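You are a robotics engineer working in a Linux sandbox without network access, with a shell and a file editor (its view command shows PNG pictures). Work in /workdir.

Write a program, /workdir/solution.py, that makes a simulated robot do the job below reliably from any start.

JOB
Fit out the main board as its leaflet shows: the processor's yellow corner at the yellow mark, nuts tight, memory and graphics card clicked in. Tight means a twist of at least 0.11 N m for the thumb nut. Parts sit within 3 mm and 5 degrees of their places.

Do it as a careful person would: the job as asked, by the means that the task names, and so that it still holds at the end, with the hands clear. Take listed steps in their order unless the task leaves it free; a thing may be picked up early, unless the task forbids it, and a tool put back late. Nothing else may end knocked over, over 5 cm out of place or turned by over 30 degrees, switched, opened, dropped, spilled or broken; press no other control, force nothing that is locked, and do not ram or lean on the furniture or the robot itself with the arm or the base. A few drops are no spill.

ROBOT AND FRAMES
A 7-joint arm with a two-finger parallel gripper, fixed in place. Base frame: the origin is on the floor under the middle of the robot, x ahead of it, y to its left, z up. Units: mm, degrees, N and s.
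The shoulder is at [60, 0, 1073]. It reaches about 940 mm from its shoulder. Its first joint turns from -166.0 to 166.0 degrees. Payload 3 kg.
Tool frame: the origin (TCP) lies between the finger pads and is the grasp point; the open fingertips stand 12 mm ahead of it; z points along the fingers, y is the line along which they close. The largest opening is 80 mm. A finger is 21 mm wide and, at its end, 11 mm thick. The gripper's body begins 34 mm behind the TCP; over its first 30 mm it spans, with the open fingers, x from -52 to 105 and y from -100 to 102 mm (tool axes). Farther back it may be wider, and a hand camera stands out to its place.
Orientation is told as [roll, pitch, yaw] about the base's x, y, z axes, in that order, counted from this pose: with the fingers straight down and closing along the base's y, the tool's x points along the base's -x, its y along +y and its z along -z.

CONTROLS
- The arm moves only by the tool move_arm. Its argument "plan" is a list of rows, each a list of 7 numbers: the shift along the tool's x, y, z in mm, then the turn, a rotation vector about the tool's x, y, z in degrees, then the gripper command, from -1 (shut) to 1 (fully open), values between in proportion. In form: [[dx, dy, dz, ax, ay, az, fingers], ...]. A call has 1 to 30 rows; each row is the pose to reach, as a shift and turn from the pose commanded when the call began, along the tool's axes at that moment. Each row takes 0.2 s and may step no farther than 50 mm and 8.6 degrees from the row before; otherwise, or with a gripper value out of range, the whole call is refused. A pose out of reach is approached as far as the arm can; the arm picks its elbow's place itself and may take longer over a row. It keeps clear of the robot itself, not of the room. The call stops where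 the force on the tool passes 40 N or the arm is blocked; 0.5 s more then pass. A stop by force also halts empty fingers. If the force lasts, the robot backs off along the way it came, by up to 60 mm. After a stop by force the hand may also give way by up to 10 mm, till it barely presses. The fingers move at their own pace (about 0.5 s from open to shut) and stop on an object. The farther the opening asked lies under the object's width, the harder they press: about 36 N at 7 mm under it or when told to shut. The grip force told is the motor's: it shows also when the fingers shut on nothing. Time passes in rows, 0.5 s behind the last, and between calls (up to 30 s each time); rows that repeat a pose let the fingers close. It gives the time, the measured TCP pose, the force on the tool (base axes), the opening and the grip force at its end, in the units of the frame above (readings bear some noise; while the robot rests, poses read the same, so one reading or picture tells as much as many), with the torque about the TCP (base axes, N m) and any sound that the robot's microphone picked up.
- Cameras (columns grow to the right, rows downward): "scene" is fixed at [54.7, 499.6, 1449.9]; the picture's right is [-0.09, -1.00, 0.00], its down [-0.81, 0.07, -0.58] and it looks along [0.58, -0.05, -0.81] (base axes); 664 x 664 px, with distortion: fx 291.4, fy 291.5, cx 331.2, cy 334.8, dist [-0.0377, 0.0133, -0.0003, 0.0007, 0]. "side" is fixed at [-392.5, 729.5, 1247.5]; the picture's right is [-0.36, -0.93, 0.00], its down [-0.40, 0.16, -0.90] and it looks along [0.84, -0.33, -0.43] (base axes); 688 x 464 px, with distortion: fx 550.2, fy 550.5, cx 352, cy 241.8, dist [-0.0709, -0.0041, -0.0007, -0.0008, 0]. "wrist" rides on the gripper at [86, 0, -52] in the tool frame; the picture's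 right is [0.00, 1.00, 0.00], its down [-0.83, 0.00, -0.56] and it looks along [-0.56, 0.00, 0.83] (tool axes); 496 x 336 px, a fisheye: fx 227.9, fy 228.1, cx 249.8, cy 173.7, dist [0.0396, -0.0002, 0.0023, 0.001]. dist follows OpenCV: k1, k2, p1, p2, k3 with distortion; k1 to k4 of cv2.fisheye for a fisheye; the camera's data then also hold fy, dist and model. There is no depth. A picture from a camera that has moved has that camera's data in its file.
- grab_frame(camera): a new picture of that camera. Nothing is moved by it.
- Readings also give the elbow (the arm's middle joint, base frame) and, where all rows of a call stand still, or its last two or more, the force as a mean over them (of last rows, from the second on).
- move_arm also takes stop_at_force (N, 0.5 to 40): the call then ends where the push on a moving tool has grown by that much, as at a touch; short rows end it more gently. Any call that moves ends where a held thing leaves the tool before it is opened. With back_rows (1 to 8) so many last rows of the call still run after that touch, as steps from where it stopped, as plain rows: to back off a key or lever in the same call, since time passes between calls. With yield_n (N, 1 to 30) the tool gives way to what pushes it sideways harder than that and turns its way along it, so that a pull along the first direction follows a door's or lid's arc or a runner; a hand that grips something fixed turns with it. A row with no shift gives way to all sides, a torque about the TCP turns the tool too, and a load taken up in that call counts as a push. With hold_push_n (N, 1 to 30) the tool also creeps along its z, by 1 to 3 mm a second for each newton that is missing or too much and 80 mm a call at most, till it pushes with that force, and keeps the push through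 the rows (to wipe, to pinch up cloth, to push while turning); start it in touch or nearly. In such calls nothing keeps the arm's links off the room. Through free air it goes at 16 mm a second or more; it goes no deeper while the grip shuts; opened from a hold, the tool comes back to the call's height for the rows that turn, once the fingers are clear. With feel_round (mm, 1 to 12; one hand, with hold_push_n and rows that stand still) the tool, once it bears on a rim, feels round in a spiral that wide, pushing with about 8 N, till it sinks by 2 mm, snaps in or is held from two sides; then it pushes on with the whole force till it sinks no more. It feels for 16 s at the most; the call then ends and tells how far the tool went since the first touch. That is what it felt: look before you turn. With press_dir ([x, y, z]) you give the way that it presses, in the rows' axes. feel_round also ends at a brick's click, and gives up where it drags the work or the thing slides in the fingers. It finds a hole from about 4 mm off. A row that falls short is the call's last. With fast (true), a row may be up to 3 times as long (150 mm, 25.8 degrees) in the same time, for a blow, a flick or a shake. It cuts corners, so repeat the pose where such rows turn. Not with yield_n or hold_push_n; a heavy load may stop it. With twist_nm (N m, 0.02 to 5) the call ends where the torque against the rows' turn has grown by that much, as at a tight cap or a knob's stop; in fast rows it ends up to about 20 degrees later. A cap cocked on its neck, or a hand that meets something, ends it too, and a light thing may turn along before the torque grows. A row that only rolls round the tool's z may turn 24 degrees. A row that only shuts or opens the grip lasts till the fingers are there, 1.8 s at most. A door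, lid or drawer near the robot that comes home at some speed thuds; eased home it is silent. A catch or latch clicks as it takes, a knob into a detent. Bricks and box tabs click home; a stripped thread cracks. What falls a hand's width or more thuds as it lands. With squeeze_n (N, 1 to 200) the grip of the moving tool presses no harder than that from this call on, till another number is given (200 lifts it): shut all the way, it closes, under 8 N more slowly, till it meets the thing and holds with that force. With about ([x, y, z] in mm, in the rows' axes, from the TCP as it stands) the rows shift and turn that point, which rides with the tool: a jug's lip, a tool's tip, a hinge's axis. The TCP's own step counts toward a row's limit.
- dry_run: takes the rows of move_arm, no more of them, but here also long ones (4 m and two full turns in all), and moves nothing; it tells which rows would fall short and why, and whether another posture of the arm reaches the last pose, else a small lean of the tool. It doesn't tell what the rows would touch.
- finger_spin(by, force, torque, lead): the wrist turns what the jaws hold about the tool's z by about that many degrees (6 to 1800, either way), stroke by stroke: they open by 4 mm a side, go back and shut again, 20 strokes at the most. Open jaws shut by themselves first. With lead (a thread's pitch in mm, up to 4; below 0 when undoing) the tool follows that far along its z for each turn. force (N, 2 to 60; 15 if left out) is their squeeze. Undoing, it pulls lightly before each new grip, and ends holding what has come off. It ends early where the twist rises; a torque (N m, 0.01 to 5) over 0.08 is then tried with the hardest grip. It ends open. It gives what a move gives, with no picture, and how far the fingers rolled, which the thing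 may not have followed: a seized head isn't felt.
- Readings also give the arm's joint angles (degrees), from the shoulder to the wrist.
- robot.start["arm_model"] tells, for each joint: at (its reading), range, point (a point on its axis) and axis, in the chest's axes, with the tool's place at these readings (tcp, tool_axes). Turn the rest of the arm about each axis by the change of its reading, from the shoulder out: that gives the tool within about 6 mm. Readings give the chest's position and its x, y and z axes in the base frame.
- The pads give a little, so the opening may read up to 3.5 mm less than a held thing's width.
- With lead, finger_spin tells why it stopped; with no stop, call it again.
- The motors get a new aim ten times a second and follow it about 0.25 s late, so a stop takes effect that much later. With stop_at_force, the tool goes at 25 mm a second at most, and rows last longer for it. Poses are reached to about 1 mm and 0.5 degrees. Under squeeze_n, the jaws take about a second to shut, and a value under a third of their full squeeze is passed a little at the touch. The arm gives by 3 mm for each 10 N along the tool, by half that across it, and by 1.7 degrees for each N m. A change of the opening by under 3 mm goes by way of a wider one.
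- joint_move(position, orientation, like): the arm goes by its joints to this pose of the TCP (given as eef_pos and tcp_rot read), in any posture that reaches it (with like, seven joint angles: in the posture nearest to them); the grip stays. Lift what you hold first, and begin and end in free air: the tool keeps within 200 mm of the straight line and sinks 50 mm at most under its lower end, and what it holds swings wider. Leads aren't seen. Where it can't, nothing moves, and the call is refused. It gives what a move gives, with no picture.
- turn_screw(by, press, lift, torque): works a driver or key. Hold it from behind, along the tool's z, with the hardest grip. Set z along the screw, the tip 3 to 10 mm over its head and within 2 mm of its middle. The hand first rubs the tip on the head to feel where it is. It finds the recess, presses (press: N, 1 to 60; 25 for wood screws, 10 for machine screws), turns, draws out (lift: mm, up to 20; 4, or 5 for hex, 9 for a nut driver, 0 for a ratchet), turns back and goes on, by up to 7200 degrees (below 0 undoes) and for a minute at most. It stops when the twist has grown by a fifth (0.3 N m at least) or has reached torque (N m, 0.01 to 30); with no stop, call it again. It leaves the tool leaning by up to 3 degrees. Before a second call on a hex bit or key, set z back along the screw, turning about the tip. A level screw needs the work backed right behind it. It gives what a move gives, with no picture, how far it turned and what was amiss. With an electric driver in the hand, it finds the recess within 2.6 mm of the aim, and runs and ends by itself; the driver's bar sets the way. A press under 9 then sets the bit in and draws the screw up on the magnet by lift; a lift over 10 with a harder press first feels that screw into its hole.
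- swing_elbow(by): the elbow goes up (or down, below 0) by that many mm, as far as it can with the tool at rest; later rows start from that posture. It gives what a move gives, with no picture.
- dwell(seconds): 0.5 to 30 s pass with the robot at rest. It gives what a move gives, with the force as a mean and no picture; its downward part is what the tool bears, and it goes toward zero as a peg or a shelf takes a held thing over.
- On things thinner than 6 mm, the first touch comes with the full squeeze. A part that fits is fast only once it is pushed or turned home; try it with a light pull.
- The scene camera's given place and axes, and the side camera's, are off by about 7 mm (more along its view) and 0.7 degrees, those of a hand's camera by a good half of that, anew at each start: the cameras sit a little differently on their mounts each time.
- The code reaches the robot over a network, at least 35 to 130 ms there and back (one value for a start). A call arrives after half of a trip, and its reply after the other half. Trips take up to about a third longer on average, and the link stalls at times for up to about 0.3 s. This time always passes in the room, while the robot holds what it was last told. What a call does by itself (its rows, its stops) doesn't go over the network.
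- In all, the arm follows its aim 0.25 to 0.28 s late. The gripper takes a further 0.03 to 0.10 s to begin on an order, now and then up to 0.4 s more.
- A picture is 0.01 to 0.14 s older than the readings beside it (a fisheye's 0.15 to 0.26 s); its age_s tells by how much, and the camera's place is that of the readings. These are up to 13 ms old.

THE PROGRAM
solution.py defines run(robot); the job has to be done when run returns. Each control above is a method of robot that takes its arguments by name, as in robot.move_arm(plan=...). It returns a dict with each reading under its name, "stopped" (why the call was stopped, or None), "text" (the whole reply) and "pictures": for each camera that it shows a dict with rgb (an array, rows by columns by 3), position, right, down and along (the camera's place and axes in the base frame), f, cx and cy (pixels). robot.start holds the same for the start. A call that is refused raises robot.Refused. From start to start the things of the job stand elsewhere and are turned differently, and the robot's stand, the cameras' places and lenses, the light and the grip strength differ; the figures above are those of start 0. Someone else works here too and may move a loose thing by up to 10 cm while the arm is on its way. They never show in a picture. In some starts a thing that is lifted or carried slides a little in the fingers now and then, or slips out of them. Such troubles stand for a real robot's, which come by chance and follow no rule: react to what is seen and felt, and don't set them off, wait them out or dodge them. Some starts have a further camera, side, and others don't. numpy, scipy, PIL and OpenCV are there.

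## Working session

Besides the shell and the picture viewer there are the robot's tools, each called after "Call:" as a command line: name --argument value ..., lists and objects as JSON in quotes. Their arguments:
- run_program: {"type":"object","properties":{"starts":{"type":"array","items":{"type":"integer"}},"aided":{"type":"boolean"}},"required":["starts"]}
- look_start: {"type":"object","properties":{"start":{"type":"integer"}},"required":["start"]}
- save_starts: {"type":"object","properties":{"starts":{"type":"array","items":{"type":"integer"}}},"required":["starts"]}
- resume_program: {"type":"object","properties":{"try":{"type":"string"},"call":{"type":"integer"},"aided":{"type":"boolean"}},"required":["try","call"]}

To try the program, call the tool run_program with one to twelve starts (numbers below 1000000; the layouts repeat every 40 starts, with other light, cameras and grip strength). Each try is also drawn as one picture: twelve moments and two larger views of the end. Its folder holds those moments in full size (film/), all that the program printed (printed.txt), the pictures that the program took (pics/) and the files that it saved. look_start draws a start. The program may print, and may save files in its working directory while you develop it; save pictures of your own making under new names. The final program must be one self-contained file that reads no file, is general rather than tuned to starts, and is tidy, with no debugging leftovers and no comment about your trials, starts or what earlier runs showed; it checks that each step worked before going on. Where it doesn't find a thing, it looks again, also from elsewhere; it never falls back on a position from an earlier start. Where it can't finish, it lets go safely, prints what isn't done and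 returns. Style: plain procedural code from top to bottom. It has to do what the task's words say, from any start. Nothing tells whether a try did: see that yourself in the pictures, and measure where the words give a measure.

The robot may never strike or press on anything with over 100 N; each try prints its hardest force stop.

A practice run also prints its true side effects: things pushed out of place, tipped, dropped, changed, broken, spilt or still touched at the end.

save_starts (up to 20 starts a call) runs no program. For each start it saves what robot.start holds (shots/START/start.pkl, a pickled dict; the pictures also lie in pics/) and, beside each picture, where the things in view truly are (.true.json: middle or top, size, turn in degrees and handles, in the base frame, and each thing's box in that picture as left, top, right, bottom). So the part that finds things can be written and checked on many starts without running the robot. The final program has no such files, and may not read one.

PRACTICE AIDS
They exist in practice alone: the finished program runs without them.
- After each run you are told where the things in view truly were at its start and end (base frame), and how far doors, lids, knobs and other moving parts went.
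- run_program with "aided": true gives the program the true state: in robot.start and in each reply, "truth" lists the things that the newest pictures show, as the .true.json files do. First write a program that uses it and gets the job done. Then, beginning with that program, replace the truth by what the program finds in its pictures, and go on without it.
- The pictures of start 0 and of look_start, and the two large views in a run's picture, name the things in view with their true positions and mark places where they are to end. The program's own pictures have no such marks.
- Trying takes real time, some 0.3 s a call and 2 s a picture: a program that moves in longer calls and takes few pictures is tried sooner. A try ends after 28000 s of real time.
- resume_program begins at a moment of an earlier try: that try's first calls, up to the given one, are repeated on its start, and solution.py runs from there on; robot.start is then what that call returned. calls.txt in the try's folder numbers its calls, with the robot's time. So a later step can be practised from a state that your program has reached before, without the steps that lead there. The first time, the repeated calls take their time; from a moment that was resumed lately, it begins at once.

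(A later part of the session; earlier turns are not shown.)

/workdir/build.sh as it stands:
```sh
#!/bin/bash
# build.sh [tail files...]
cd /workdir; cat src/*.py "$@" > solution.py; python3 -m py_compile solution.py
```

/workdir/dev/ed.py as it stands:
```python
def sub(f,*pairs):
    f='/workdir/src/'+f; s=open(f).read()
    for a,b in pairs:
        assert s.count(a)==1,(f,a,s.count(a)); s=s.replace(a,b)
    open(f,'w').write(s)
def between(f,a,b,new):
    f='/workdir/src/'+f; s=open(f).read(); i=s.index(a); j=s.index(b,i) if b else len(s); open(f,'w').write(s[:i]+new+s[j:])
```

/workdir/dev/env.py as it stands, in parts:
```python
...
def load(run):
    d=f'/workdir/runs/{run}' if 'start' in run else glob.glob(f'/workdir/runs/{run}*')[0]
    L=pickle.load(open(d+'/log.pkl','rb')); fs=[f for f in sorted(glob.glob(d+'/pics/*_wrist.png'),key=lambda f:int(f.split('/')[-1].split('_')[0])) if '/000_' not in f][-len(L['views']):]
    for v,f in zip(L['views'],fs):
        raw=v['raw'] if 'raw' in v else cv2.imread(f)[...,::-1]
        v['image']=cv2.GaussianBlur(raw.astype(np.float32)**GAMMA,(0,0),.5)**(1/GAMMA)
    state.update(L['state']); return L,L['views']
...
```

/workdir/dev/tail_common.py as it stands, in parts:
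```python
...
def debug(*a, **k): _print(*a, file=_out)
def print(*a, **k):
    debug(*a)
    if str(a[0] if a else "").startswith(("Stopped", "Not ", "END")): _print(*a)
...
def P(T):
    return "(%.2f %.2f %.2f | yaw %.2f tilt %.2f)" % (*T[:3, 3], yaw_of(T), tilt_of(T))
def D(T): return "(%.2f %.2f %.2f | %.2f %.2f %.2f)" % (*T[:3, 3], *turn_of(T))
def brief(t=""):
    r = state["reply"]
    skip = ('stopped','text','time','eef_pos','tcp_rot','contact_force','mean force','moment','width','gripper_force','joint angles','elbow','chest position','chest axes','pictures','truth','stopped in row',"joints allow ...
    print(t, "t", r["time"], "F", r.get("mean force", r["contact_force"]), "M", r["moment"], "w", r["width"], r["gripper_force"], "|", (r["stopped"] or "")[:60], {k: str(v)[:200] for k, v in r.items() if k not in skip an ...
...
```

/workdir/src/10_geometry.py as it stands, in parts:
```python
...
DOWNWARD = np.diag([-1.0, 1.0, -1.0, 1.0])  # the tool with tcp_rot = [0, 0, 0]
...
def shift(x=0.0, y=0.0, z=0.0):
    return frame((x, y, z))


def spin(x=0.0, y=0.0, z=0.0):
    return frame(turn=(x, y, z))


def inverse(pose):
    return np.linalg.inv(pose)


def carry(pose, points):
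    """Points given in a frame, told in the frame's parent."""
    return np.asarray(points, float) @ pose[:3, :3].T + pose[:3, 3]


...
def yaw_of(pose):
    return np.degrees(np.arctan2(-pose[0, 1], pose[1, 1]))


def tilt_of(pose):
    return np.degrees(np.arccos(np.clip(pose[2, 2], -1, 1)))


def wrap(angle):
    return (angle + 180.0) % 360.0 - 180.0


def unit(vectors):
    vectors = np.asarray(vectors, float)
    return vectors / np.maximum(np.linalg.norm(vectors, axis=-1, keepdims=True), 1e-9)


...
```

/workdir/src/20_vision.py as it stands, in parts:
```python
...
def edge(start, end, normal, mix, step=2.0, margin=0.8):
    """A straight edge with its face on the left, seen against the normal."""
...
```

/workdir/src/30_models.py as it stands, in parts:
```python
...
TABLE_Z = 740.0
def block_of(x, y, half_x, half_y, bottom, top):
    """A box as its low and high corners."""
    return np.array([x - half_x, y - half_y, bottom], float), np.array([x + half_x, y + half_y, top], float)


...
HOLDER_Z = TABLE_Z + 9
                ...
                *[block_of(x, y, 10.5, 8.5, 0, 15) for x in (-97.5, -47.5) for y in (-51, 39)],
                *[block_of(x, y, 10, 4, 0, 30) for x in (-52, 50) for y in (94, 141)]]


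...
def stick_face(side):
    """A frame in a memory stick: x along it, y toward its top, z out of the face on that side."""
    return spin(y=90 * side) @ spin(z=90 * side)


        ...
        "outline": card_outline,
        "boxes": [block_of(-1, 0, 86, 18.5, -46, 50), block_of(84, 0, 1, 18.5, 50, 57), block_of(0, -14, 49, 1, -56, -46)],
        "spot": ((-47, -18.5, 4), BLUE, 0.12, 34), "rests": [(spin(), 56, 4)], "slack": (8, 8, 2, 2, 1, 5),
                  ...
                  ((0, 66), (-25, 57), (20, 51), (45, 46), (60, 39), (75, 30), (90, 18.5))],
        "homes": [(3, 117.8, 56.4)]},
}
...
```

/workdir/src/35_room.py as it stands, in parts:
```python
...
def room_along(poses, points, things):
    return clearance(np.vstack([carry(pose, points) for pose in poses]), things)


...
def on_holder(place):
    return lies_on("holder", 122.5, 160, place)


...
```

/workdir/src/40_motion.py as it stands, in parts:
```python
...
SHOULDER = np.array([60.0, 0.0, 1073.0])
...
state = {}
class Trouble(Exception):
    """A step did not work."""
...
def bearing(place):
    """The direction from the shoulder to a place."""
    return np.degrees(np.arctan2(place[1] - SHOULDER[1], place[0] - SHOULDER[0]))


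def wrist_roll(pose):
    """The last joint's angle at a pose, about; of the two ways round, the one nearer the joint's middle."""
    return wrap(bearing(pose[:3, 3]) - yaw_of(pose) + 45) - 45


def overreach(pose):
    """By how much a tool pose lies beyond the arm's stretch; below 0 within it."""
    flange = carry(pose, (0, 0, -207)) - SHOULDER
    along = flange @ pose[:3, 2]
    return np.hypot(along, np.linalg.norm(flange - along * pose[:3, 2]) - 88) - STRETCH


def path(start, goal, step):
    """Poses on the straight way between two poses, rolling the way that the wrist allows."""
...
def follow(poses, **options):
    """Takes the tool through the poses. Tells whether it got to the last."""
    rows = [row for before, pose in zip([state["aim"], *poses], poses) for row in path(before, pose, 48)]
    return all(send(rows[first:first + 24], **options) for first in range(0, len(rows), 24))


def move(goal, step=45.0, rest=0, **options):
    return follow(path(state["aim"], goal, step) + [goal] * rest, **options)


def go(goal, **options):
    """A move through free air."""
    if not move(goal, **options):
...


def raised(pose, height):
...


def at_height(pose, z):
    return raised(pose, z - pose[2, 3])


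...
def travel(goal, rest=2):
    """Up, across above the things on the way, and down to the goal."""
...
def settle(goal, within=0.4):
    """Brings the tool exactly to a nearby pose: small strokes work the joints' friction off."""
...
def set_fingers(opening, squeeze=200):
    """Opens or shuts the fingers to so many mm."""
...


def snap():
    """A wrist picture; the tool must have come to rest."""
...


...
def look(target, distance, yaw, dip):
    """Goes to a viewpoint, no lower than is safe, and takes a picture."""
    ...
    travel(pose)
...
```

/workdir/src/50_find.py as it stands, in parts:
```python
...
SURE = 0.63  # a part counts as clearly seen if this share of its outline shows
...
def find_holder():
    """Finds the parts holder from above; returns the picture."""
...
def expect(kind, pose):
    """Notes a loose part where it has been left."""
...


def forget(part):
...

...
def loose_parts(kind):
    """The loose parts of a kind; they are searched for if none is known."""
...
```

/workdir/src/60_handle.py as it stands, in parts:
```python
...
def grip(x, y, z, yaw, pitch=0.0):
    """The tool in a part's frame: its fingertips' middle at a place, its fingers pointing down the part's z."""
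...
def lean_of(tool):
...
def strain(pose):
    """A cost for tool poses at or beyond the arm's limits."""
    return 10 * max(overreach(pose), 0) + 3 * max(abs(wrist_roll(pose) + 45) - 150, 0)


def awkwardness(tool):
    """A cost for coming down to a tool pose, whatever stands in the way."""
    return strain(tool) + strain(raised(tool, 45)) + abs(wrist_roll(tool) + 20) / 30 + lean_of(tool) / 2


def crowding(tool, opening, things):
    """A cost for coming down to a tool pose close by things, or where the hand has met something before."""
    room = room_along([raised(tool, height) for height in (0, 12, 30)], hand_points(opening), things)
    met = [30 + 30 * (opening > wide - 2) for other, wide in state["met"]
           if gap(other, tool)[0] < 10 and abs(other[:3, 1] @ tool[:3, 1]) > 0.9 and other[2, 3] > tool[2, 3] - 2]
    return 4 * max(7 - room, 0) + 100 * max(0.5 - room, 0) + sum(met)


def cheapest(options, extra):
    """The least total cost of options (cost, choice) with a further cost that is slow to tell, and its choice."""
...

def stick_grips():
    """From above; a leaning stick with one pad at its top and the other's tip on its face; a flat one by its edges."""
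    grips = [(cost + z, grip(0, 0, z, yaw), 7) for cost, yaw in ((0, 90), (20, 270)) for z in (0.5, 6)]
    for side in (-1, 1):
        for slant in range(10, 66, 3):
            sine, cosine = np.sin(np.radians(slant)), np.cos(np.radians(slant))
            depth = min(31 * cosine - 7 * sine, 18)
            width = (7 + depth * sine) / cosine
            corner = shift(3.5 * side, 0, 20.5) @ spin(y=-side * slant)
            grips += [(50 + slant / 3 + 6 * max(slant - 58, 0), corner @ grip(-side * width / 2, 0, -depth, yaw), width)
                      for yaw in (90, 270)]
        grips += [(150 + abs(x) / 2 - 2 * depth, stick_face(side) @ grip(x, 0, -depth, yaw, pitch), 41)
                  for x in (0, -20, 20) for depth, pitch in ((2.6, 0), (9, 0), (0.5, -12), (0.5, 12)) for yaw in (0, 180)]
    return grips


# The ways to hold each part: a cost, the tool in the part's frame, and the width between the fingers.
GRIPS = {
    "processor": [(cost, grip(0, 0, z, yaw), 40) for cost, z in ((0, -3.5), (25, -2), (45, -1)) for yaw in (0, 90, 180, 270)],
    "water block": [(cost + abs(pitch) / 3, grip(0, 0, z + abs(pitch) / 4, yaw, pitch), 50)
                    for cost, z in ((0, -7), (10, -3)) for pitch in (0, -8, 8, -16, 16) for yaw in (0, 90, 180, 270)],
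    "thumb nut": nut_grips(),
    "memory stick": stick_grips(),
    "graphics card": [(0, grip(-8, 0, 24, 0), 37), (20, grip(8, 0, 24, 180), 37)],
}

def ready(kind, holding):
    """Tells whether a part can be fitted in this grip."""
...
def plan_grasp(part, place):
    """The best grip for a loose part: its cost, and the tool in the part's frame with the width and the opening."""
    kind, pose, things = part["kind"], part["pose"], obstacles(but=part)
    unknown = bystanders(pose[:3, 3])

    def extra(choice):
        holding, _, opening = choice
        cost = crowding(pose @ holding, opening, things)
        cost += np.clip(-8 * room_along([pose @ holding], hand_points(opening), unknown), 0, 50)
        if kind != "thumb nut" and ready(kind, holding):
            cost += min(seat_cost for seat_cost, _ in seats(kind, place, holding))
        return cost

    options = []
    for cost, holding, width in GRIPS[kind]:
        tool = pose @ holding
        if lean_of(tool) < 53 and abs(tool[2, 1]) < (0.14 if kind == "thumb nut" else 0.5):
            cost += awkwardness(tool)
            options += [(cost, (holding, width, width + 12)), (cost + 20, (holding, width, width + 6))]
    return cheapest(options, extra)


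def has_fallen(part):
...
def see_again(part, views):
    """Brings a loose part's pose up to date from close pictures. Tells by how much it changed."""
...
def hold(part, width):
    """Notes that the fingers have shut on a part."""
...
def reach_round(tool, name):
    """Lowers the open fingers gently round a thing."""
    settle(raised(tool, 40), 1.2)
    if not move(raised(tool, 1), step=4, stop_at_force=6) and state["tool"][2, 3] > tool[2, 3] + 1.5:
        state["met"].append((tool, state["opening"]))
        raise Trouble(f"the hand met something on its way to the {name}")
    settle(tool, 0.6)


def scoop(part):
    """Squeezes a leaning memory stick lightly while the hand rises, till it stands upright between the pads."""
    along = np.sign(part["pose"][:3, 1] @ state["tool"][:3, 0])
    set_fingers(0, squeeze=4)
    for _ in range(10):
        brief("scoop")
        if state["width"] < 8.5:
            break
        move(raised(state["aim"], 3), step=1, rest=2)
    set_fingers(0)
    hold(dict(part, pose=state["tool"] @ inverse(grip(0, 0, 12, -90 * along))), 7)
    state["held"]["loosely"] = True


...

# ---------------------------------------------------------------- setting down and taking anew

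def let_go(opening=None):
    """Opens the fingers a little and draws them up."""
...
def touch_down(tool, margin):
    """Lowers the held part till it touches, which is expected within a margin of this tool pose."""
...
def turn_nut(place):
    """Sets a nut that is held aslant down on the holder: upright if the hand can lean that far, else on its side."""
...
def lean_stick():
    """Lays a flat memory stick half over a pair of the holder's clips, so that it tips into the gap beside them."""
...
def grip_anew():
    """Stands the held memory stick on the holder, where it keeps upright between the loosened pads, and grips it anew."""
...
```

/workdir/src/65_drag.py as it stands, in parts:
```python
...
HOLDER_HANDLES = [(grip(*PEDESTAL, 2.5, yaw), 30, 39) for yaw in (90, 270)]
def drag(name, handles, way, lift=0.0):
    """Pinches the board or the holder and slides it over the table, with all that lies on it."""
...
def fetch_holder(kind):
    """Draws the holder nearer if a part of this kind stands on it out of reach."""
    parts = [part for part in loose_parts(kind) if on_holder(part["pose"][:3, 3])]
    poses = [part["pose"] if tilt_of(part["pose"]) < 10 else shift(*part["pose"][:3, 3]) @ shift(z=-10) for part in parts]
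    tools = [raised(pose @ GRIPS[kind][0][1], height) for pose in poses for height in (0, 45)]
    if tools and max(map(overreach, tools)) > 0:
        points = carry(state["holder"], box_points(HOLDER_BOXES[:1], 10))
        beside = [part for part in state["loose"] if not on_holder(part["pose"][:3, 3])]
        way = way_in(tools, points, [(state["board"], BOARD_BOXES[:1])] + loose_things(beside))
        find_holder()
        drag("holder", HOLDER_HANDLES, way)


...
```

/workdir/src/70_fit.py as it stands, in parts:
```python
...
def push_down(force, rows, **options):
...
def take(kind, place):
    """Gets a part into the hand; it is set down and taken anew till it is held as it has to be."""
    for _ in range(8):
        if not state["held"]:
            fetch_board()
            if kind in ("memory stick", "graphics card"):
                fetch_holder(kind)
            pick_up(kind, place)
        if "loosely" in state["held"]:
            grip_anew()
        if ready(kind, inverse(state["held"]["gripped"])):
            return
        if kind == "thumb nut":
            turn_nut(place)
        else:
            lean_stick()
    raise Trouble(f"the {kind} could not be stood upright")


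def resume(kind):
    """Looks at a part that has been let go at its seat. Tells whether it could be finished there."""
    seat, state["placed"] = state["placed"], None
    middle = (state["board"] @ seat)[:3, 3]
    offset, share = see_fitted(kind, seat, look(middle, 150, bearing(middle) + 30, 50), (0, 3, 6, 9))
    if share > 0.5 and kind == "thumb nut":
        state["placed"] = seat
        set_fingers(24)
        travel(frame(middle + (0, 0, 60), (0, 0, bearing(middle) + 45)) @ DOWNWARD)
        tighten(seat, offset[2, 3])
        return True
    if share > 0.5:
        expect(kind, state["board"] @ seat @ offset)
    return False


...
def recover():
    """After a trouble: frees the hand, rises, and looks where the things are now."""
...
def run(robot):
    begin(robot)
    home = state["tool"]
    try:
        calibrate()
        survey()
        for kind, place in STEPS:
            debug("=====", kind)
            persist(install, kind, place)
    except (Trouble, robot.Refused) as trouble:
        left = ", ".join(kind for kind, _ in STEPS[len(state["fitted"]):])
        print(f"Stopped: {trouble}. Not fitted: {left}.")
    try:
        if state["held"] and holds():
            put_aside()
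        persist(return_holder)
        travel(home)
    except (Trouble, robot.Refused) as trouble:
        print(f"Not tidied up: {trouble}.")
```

View /tmp/m.png

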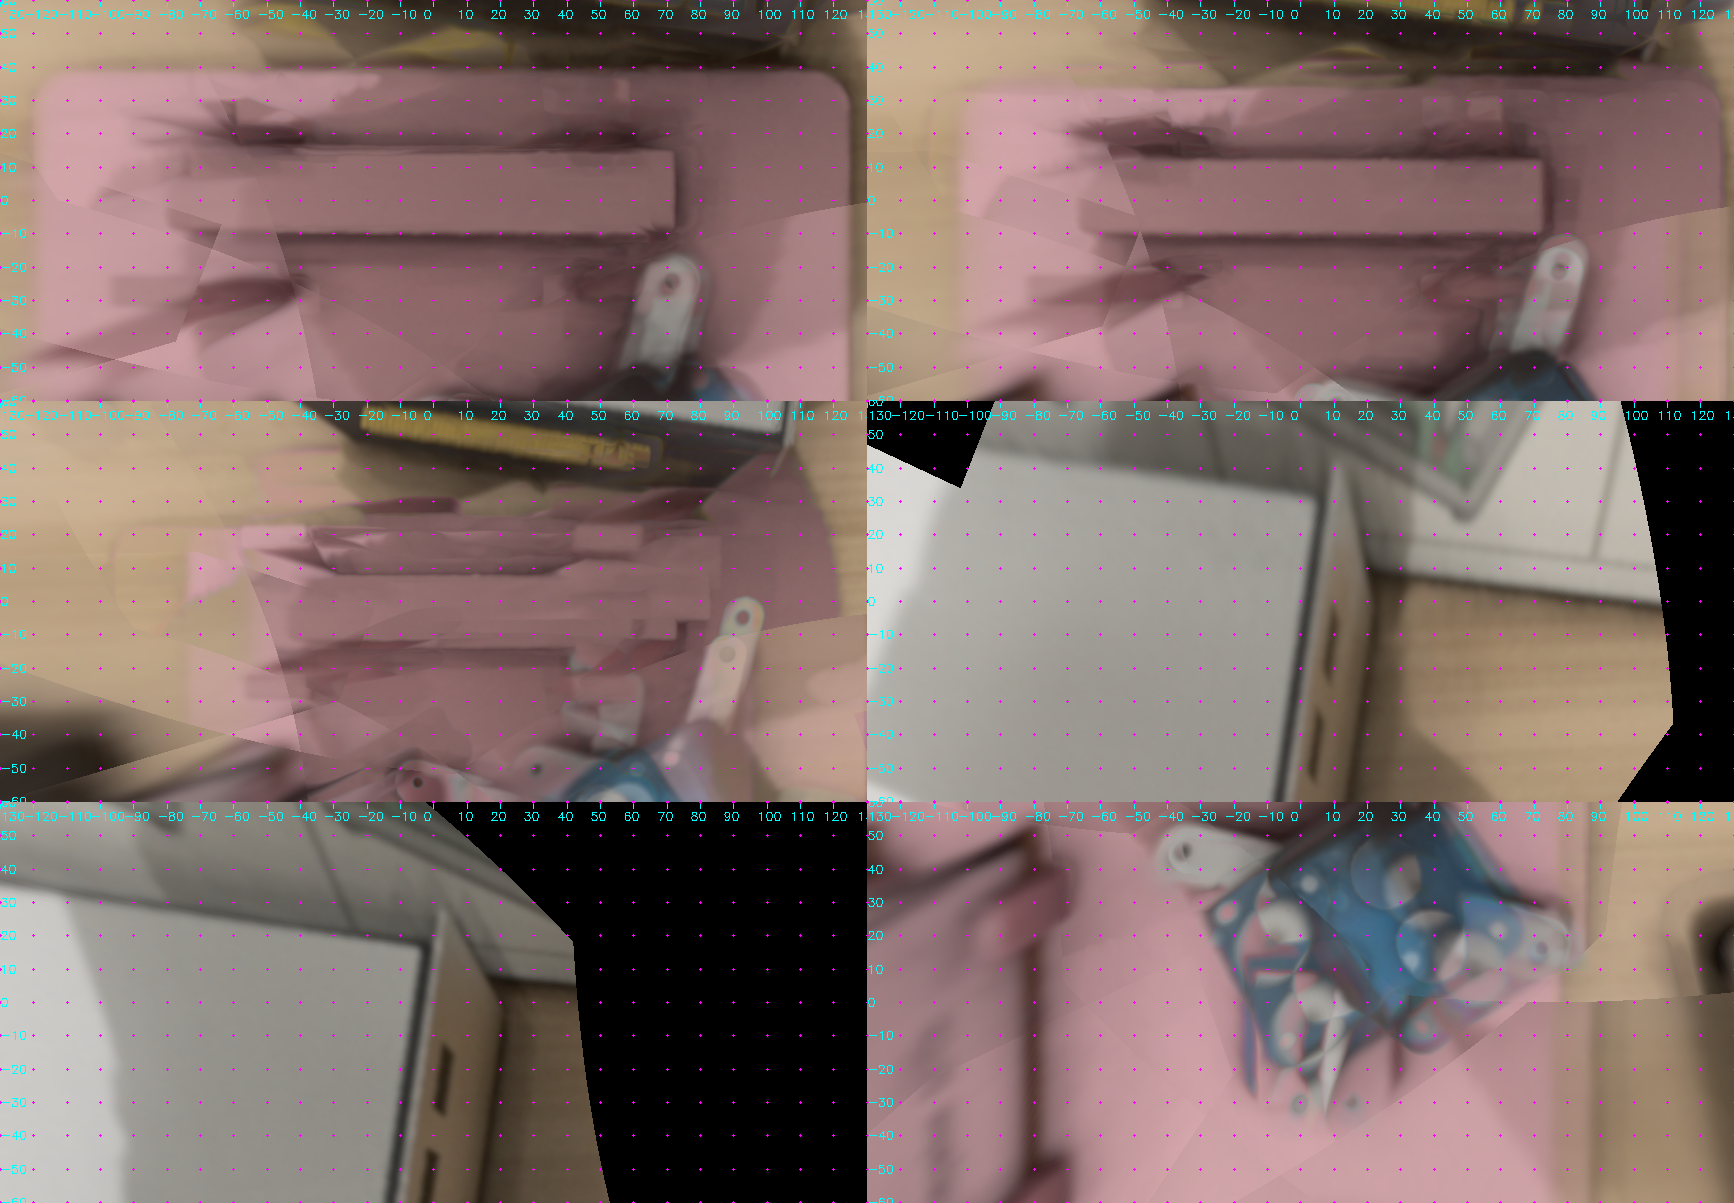

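```bash
cd /workdir; cat > /tmp/e.py <<'E'
exec(open('/workdir/dev/ed.py').read())
sub('30_models.py',
('''                *[block_of(x, y, 10, 4, 0, 30) for x in (-52, 50) for y in (94, 141)]]
''','''                *[block_of(x, y, 10, 4, 0, 30) for x in (-52, 50) for y in (94, 141)], block_of(0, 121.5, 72, 11.5, 0, 11)]
CARD_HOME = (1, 117.8, 56.4)
'''),
('"homes": [(3, 117.8, 56.4)]},','"homes": [CARD_HOME]},'),
('block_of(-1, 0, 86, 18.5, -46, 50), block_of(84, 0, 1, 18.5, 50, 57), block_of(0, -14, 49, 1, -56, -46)','block_of(0, 0, 85, 18.5, -45, 50), block_of(84, 0, 1, 18.5, 50, 57), block_of(0, -14, 45, 1, -56, -45)'))
sub('40_motion.py',
('''def overreach(pose):''','''def wrist_bend(pose):
    """The last joint but one's angle at a pose, about."""
    flange = carry(pose, (0, 0, -207)) - SHOULDER
    lean = np.arctan2(pose[:3, 2] @ unit(flange * (1, 1, 0)), -pose[2, 2])
    out, up = np.hypot(*flange[:2]) - 88 * np.cos(lean), flange[2] - 88 * np.sin(lean)
    span, upper_arm, forearm = np.hypot(out, up), 326.6, 392.8
    fold = np.arccos(np.clip((forearm ** 2 + span ** 2 - upper_arm ** 2) / (2 * forearm * span), -1, 1))
    return 78 + np.degrees(np.arctan2(up, out) - fold - lean)


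def overreach(pose):'''),
('''def at_height(''','''def withdrawn(tool, distance):
    """The tool drawn back from a grip: upward, or along its fingers if one of them stands over the other."""
    return tool @ shift(z=-distance) if abs(tool[2, 1]) > 0.2 else raised(tool, distance)


def at_height('''))
sub('60_handle.py',
('''    return 10 * max(overreach(pose), 0) + 3 * max(abs(wrist_roll(pose) + 45) - 150, 0)
''','''    return 10 * max(overreach(pose), 0) + 3 * max(abs(wrist_roll(pose) + 45) - 150, 0) + 3 * max(-28 - wrist_bend(pose), 0)
'''),
('strain(tool) + strain(raised(tool, 45)) + abs','strain(tool) + strain(withdrawn(tool, 45)) + abs'),
('room_along([raised(tool, height) for height in (0, 12, 30)]','room_along([withdrawn(tool, distance) for distance in (0, 12, 30)]'),
('''    "graphics card": [(0, grip(-8, 0, 24, 0), 37), (20, grip(8, 0, 24, 180), 37)],
''','''    "graphics card": card_grips(),
'''),
('''if lean_of(tool) < 53 and abs(tool[2, 1]) < (0.14 if kind == "thumb nut" else 0.5):''','''if lean_of(tool) < 53 and abs(tool[2, 1]) < {"thumb nut": 0.14, "graphics card": 0.75}.get(kind, 0.5):'''),
('''    settle(raised(tool, 40), 1.2)
    if not move(raised(tool, 1), step=4, stop_at_force=6) and state["tool"][2, 3] > tool[2, 3] + 1.5:''','''    settle(withdrawn(tool, 40), 1.2)
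    if not move(withdrawn(tool, 1), step=4, stop_at_force=6) and state["tool"][2, 3] > tool[2, 3] + 1.5:'''))
between('60_handle.py','def stick_grips','# The ways to hold','''def slanted_grips(thickness, top, slant, depth):
    """For a leaning plate that is thin along x: one pad so deep past its top, the other's tip on its face; and the width."""
    width = (thickness + depth * np.sin(np.radians(slant))) / np.cos(np.radians(slant))
    return [(shift(side * thickness / 2, 0, top) @ spin(y=-side * slant) @ grip(-side * width / 2, 0, -depth, yaw), width)
            for side in (-1, 1) for yaw in (90, 270)]


def stick_grips():
    """From above; at a slant if it leans; by its edges if it lies flat."""
    grips = [(cost + z, grip(0, 0, z, yaw), 7) for cost, yaw in ((0, 90), (20, 270)) for z in (0.5, 6)]
    for slant in range(10, 66, 3):
        depth = min(31 * np.cos(np.radians(slant)) - 7 * np.sin(np.radians(slant)), 18)
        grips += [(50 + slant / 3 + 6 * max(slant - 58, 0), *way) for way in slanted_grips(7, 20.5, slant, depth)]
    return grips + [(150 + abs(x) / 2 - 2 * depth, stick_face(side) @ grip(x, 0, -depth, yaw, pitch), 41)
                    for side in (-1, 1) for x in (0, -20, 20) for yaw in (0, 180)
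                    for depth, pitch in ((2.6, 0), (9, 0), (0.5, -12), (0.5, 12))]


def card_grips():
    """From above; at a slant if it leans far."""
    grips = [(0, grip(-8, 0, 24, 0), 37), (20, grip(8, 0, 24, 180), 37)]
    return grips + [(80 + slant - 2 * depth, spin(z=90) @ holding, width) for slant in (8, 16, 24, 32) for depth in (9, 14)
                    for holding, width in slanted_grips(37, 50, slant, depth)]


''')
between('60_handle.py','def scoop(','# ---------------------------------------------------------------- setting down','''def scoop(kind, holding):
    """Squeezes a leaning part lightly while the hand rises, till it stands straight between the pads."""
    thickness, tips, squeeze = {"memory stick": (7, 12, 4), "graphics card": (37, 34, 18)}[kind]
    set_fingers(0, squeeze)
    for _ in range(10):
        brief("scoop")
        if state["width"] < thickness + 1.5:
            break
        move(raised(state["aim"], 3), step=1, rest=2)
    set_fingers(0)
    hold({"kind": kind, "pose": state["tool"] @ inverse(grip(0, 0, tips, yaw_of(holding)))}, thickness)
    state["held"]["loosely"] = True


def look_closely(part):
    """Looks at a loose part from nearby, at a fallen one from two sides. Returns the views."""
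    middle = part["pose"][:3, 3]
    along = {"memory stick": 1, "graphics card": 0}.get(part["kind"])
    yaw = bearing(middle) if along is None else np.degrees(np.arctan2(*part["pose"][1::-1, along]))
    turn = -55 if wrap(yaw - bearing(middle)) > 0 else 55
    views = [look(middle, 150, yaw + turn, 50)]
    if not has_fallen(part):
        see_again(part, views)
    if has_fallen(part):
        views.append(look(middle, 150, yaw - turn, 50))
        see_again(part, views)
    return views


def reach_for(part, views, plan):
    """Puts the open fingers round a loose part, by a plan that is made anew if the part is seen to lie otherwise."""
    for _ in range(3):
        cost, choice = plan()
        if cost > 400:
            raise Trouble(f"the {part['kind']} cannot be reached where it lies")
        holding, width, opening = choice
        debug("grasp", part["kind"], round(cost), D(holding), "w %.0f %.0f" % (width, opening), "tool", P(part["pose"] @ holding @ DOWNWARD))
        set_fingers(opening)
        travel(withdrawn(part["pose"] @ holding, 45))
        views.append(snap())
        if np.less(see_again(part, views), (4, 8)).all():
            break
    reach_round(part["pose"] @ holding, part["kind"])
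    forget(part)
    return holding, width


def pick_up(kind, place):
    """Takes a loose part of this kind and lifts it clear; a graphics card that lies too flat is only tipped up."""
    part = min(loose_parts(kind), key=lambda part: plan_grasp(part, place)[0] + 300 * (part["share"] < SURE))
    views = look_closely(part)
    if kind == "graphics card" and plan_grasp(part, place)[0] > 400:
        return tip_card(part, views)
    holding, width = reach_for(part, views, lambda: plan_grasp(part, place))
    if kind in ("memory stick", "graphics card") and 5 < lean_of(holding) < 70:
        scoop(kind, holding)
    else:
        set_fingers(0)
        hold(part, width)
    go(raised(state["aim"], 25), step=6, rest=2)


''')
open('/workdir/src/67_card.py','w').write('''
# ---------------------------------------------------------------- a fallen graphics card

def rocked(foot, tilt):
    """The card tilted toward its fan: on its contacts, which stand on the foot's x axis, or beyond that on its cover's edge."""
    if tilt < 19:
        return foot @ spin(x=-tilt) @ shift(0, 14, 56.4)
    return foot @ shift(y=34.4) @ spin(x=-tilt) @ shift(0, -18.5, 45.2)


def foot_of(pose):
    """The foot and the tilt that give a card's pose."""
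    tilt = np.degrees(np.arctan2(-pose[2, 1], pose[2, 2]))
    return pose @ inverse(rocked(np.eye(4), tilt)), tilt


def bracket_grip(slant):
    """The tool on the end of the card's bracket, close by the cover: from the top at slant 0, from the stripes at 90."""
    corner = shift(84, -18.5, 51) @ spin(x=max(slant - 90, 0)) @ shift(y=14)
    return corner @ spin(x=min(slant, 90)) @ grip(0, 10.5, 0, 270)


def tip_card(part, views):
    """Pinches the bracket of a card that lies behind the holder, and tips the card over till it leans on the clips."""
    near = inverse(state["holder"]) @ foot_of(part["pose"])[0]
    debug("tip card", D(near))
    if abs(yaw_of(near)) > 45 or abs(near[0, 3]) > 200 or near[1, 3] < 100:
        raise Trouble("the graphics card cannot be raised where it lies")
    place = shift(np.clip(near[0, 3], -25, 25), 170, TABLE_Z - HOLDER_Z) @ spin(z=np.clip(yaw_of(near), -6, 6))
    if near[1, 3] < 165:
        drag("holder", HOLDER_HANDLES, state["holder"][:3, 1] * (near[1, 3] - 195))
    find_holder()
    options = [(abs(slant - 90), (bracket_grip(slant), 1.5, 14)) for slant in range(60, 131, 3)]
    holding, _ = reach_for(part, views, lambda: cheapest(options, lambda way: awkwardness(part["pose"] @ way[0])))
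    set_fingers(0, squeeze=14)
    brief("pinched"); snap()
    (foot, start), goal = foot_of(part["pose"]), state["holder"] @ place
    first = np.degrees(np.arctan2(holding[1, 2], -holding[2, 2]))
    poses = [rocked(step, start - 3) @ holding for step in path(foot, goal, 4)]
    for tilt in np.linspace(start - 3, -26, 40):
        poses.append(rocked(goal, tilt) @ bracket_grip(np.clip(first - 1.3 * (start - 3 - tilt), 22, None)))
    debug("over", [round(overreach(p)) for p in poses[::4]], [round(wrist_bend(p)) for p in poses[::4]])
    for k in range(0, len(poses), 8):
        arrived = follow(poses[k:k + 8] + poses[k:k + 8][-1:], stop_at_force=15)
        brief("tip %d" % k); snap(); state["robot"].grab_frame(camera="side")
        if not arrived:
            break
    let_go(14)
    expect("graphics card", rocked(goal, -26))
    if not arrived:
        raise Trouble("the graphics card did not tip up")


def stow_card():
    """Stands the held card between its clips on the holder."""
    pose = state["holder"] @ shift(*CARD_HOME)
    tool = pose @ inverse(state["held"]["pose"])
    touch_down(tool, 32)
    if state["tool"][2, 3] > tool[2, 3] + 10:
        push_down(8, 3, feel_round=3)
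        brief("feel " + D(inverse(tool) @ state["tool"]))
    if state["tool"][2, 3] > tool[2, 3] + 10:
        raise Trouble("the graphics card does not go between its clips")
    let_go()
    expect("graphics card", pose)


''')
sub('70_fit.py',
('''        if "loosely" in state["held"]:
            grip_anew()
        if ready(kind, inverse(state["held"]["gripped"])):
            return
        if kind == "thumb nut":
            turn_nut(place)
        else:
            lean_stick()
''','''        elif "loosely" in state["held"]:
            grip_anew() if kind == "memory stick" else stow_card()
        elif not ready(kind, inverse(state["held"]["gripped"])):
            turn_nut(place) if kind == "thumb nut" else lean_stick()
        else:
            return
'''),('''    for _ in range(8):
        if not state["held"]:''','''    for _ in range(16):
        if not state["held"]:'''),
('''def resume(kind):''','''def uncover_memory():
    """Stands the graphics card back between its clips if it has fallen across the holder."""
    kind, place = STEPS[-1]
    if any(part["kind"] == kind and tilt_of(part["pose"]) > 10 and on_holder(part["pose"][:3, 3]) for part in state["loose"]):
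        fetch_holder(kind)
        find_holder()
        pick_up(kind, place)
    if state["held"]:
        stow_card()
        survey(["memory stick"])


def resume(kind):'''),
('''            debug("=====", kind)
''','''            debug("=====", kind)
            if kind == "memory stick":
                persist(uncover_memory)
'''))
sub('65_drag.py',
('''    tools = [raised(pose @ GRIPS[kind][0][1], height) for pose in poses for height in (0, 45)]
    if tools''','''    if kind == "graphics card" and parts:
        poses.append(state["holder"] @ shift(*CARD_HOME))
    tools = [raised(pose @ GRIPS[kind][0][1], height) for pose in poses for height in (0, 45)]
    if tools'''))
E
python3 /tmp/e.py; cat > dev/t_card.py <<'E'

STEPS = STEPS[:2] + STEPS[6:]
_survey = survey
def survey(needed=("processor", "water block", "graphics card"), first=()): _survey(needed, first)
_persist = persist
def persist(action, *arguments):
    for attempt in range(3):
        try:
            if attempt: recover()
            return action(*arguments)
        except Trouble as trouble:
            debug("TROUBLE", trouble); brief(); last = trouble
    raise last
E
./build.sh dev/tail_common.py dev/t_card.py; cat > /tmp/a.py <<'E'
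exec(open('/workdir/dev/env.py').read())
for run in ('025_start38','025_start1'):
    L,V=load(run); state['reply']={'joint angles':[0]*7}
    part=[p for p in state['loose'] if p['kind']=='graphics card'][0]
    c,ch=plan_grasp(part,STEPS[-1][1]); print(run,c, ch and (D(ch[0]),ch[1:],lean_of(ch[0])))
    f,t=foot_of(part['pose']); print(D(inverse(state['holder'])@f),t)
    print([(s,round(overreach(part['pose']@bracket_grip(s))),round(awkwardness(part['pose']@bracket_grip(s))),round(wrist_roll(part['pose']@bracket_grip(s)))) for s in range(90,131,6)])
E
python3 /tmp/a.py
```

```text
025_start38 inf None
(18.08 147.15 -8.65 | -0.01 -0.07 -8.37) 90.30053439369217
[(90, 109, 2141, -160), (96, 90, 1766, -160), (102, 73, 1419, -160), (108, 57, 1104, -160), (114, 44, 826, -160), (120, 32, 590, -160), (126, 23, 398, -160)]
025_start1 98.35277436824774 ('(-0.00 -2.65 34.43 | 0.00 173.03 49.61)', (np.float64(52.37777185112815), np.float64(64.37777185112816)), np.float64(31.99999999999999))
(51.21 26.14 0.52 | -0.14 0.14 92.89) 57.50479519965196
[(90, -80, 33, 107), (96, -81, 35, 107), (102, -81, 38, 107), (108, -81, 41, 107), (114, -79, 44, 107), (120, -77, 46, 107), (126, -74, 49, 107)]
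```

```bash
cd /workdir; cat > /tmp/e.py <<'E'
exec(open('/workdir/dev/ed.py').read())
between('67_card.py','def tip_card','    find_holder()','''def pull_card(part, way):
    """Slides a card that lies flat over the table, under the shut fingertips."""
    touch = part["pose"] @ shift(0, -18.5, -30)
    tool = min((touch @ spin(x=slant) @ grip(0, 10.5, 0, 270) for slant in range(90, 136, 5)), key=awkwardness)
    debug("pull", P(tool @ DOWNWARD), overreach(tool), way)
    set_fingers(0)
    travel(raised(tool, 20))
    move(raised(tool, -4), step=2, stop_at_force=4)
    brief("touch " + D(inverse(tool) @ state["tool"]))
    start = state["aim"]
    for k in (1, 2, 3):
        follow(path(state["aim"], shift(*(way / 3)) @ state["aim"], 4), hold_push_n=(6, 12, 20)[k - 1], press_dir=list(map(float, -start[2, :3])))
        state["aim"] = state["tool"]
        brief("pulled " + D(inverse(tool) @ state["tool"])); true()
    let_go(14)
    part["pose"] = shift(*way) @ part["pose"]


def tip_card(part, views):
    """Pinches the bracket of a card that lies behind the holder, and tips the card over till it leans on the clips."""
    near = inverse(state["holder"]) @ foot_of(part["pose"])[0]
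    debug("tip card", D(near))
    if abs(yaw_of(near)) > 45 or abs(near[0, 3]) > 200 or near[1, 3] < 100:
        raise Trouble("the graphics card cannot be raised where it lies")
    place = shift(np.clip(near[0, 3], -25, 25), 170, TABLE_Z - HOLDER_Z) @ spin(z=np.clip(yaw_of(near), -6, 6))
    front, short = -state["holder"][:3, 1], max(overreach(part["pose"] @ bracket_grip(100)), 0)
    if near[1, 3] - short < 165:
        drag("holder", HOLDER_HANDLES, front * (180 - near[1, 3] + short))
    if short > 15:
        return pull_card(part, front * short)
''')
E
python3 /tmp/e.py; cat >> dev/t_card.py <<'E'
def true(name="graphics card"):
    for cam in ("scene", "side", "wrist"):
        try:
            for t in state["robot"].grab_frame(camera=cam)["truth"]:
                if t["name"] == name: debug("   TRUE", cam, {k: v for k, v in t.items() if k in ("centre", "yaw", "tilt")}); return
        except Exception as e: debug("no", cam, e)
E
cat >> dev/t_card.py <<'E'
_begin = begin
def begin(robot):
    _begin(robot)
    if abs(robot.start["eef_pos"][0] - 363) < 3: STEPS[:] = [STEPS[0], STEPS[1], STEPS[-1]]
E
./build.sh dev/tail_common.py dev/t_card.py
```

```text
(no output)
```

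Call:
run_program --starts '[38,1]' --aided true

```text
start 38: the program ran to its end; ended at 959 s after 273 calls; force stops 0; side effects: mb nut2 on the floor; picture: runs/026_start38/film.png
truly, at the start (base frame, mm): main board middle [457.0, 367.0, 765.0], turned -127.0 degrees; processor middle [248.0, 506.0, 760.0], turned -48.0 degrees; water block middle [369.0, 617.0, 764.0], turned -107.0 degrees; thumb nut middle [93.0, 661.0, 753.0], turned 164.0 degrees; thumb nut middle [159.0, 593.0, 762.0], turned -48.0 degrees; thumb nut middle [124.0, 562.0, 748.0], turned -47.0 degrees; thumb nut middle [207.0, 539.0, 762.0], turned -48.0 degrees; memory stick middle [228.0, 701.0, 769.0], turned -48.0 degrees; memory stick middle [261.0, 664.0, 769.0], turned -48.0 degrees; graphics card middle [483.0, 762.0, 758.0], turned -56.0 degrees; parts holder middle [297.0, 631.0, 759.0], turned -48.0 degrees; keycap middle [591.0, 163.0, 746.0], turned -50.0 degrees; keycap middle [630.0, 202.0, 746.0], turned -39.0 degrees; keycap middle [669.0, 240.0, 746.0], turned -50.0 degrees
truly, at the end (base frame, mm): main board middle [457.0, 367.0, 765.0], turned -127.0 degrees; processor middle [438.0, 382.0, 773.0], turned -127.0 degrees; water block middle [438.0, 382.0, 787.0], turned -128.0 degrees; thumb nut middle [93.0, 661.0, 753.0], turned 164.0 degrees; thumb nut middle [158.0, 599.0, 762.0], turned -50.0 degrees; thumb nut middle [205.0, 545.0, 762.0], turned -51.0 degrees; memory stick middle [230.0, 707.0, 769.0], turned -49.0 degrees; memory stick middle [262.0, 668.0, 769.0], turned -49.0 degrees; graphics card middle [468.0, 762.0, 758.0], turned -47.0 degrees; parts holder middle [297.0, 634.0, 759.0], turned -49.0 degrees;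 keycap middle [591.0, 163.0, 746.0], turned -50.0 degrees; keycap middle [630.0, 202.0, 746.0], turned -39.0 degrees; keycap middle [669.0, 240.0, 746.0], turned -50.0 degrees
Stopped: the graphics card is no longer where it was seen. Not fitted: graphics card.
END real 879 cpu 447 {'grab_frame': (78, 91), 'move_arm': (195, 338)} fitted 2

start 1: the program ran to its end; ended at 485 s after 143 calls; force stops 0; side effects: none; picture: runs/026_start1/film.png
truly, at the start (base frame, mm): main board middle [525.0, 299.0, 765.0], turned -58.0 degrees; processor middle [306.0, 414.0, 760.0], turned -46.0 degrees; water block middle [383.0, 448.0, 762.0], turned 44.0 degrees; thumb nut middle [55.0, 562.0, 753.0], turned 110.0 degrees; thumb nut middle [92.0, 538.0, 753.0], turned -68.0 degrees; thumb nut middle [238.0, 374.0, 753.0], turned -33.0 degrees; thumb nut middle [212.0, 401.0, 753.0], turned 25.0 degrees; memory stick middle [281.0, 607.0, 769.0], turned -46.0 degrees; memory stick middle [315.0, 572.0, 769.0], turned -46.0 degrees; graphics card middle [362.0, 563.0, 789.0], turned 47.0 degrees; parts holder middle [352.0, 540.0, 759.0], turned -46.0 degrees
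truly, at the end (base frame, mm): main board middle [525.0, 299.0, 765.0], turned -58.0 degrees; processor middle [505.0, 286.0, 773.0], turned -58.0 degrees; water block middle [506.0, 287.0, 787.0], turned -58.0 degrees; thumb nut middle [55.0, 562.0, 753.0], turned 110.0 degrees; thumb nut middle [92.0, 538.0, 753.0], turned -68.0 degrees; thumb nut middle [238.0, 374.0, 753.0], turned -33.0 degrees; thumb nut middle [212.0, 401.0, 753.0], turned 25.0 degrees; memory stick middle [288.0, 602.0, 769.0], turned -47.0 degrees; memory stick middle [320.0, 566.0, 769.0], turned -47.0 degrees; graphics card middle [375.0, 547.0, 790.0], turned 49.0 degrees; parts holder middle [357.0, 534.0, 759.0], turned -47.0 degrees
Stopped: the graphics card cannot be raised where it lies. Not fitted: memory stick, memory stick, graphics card.
END real 480 cpu 241 {'grab_frame': (47, 59), 'move_arm': (96, 180)} fitted 2
```

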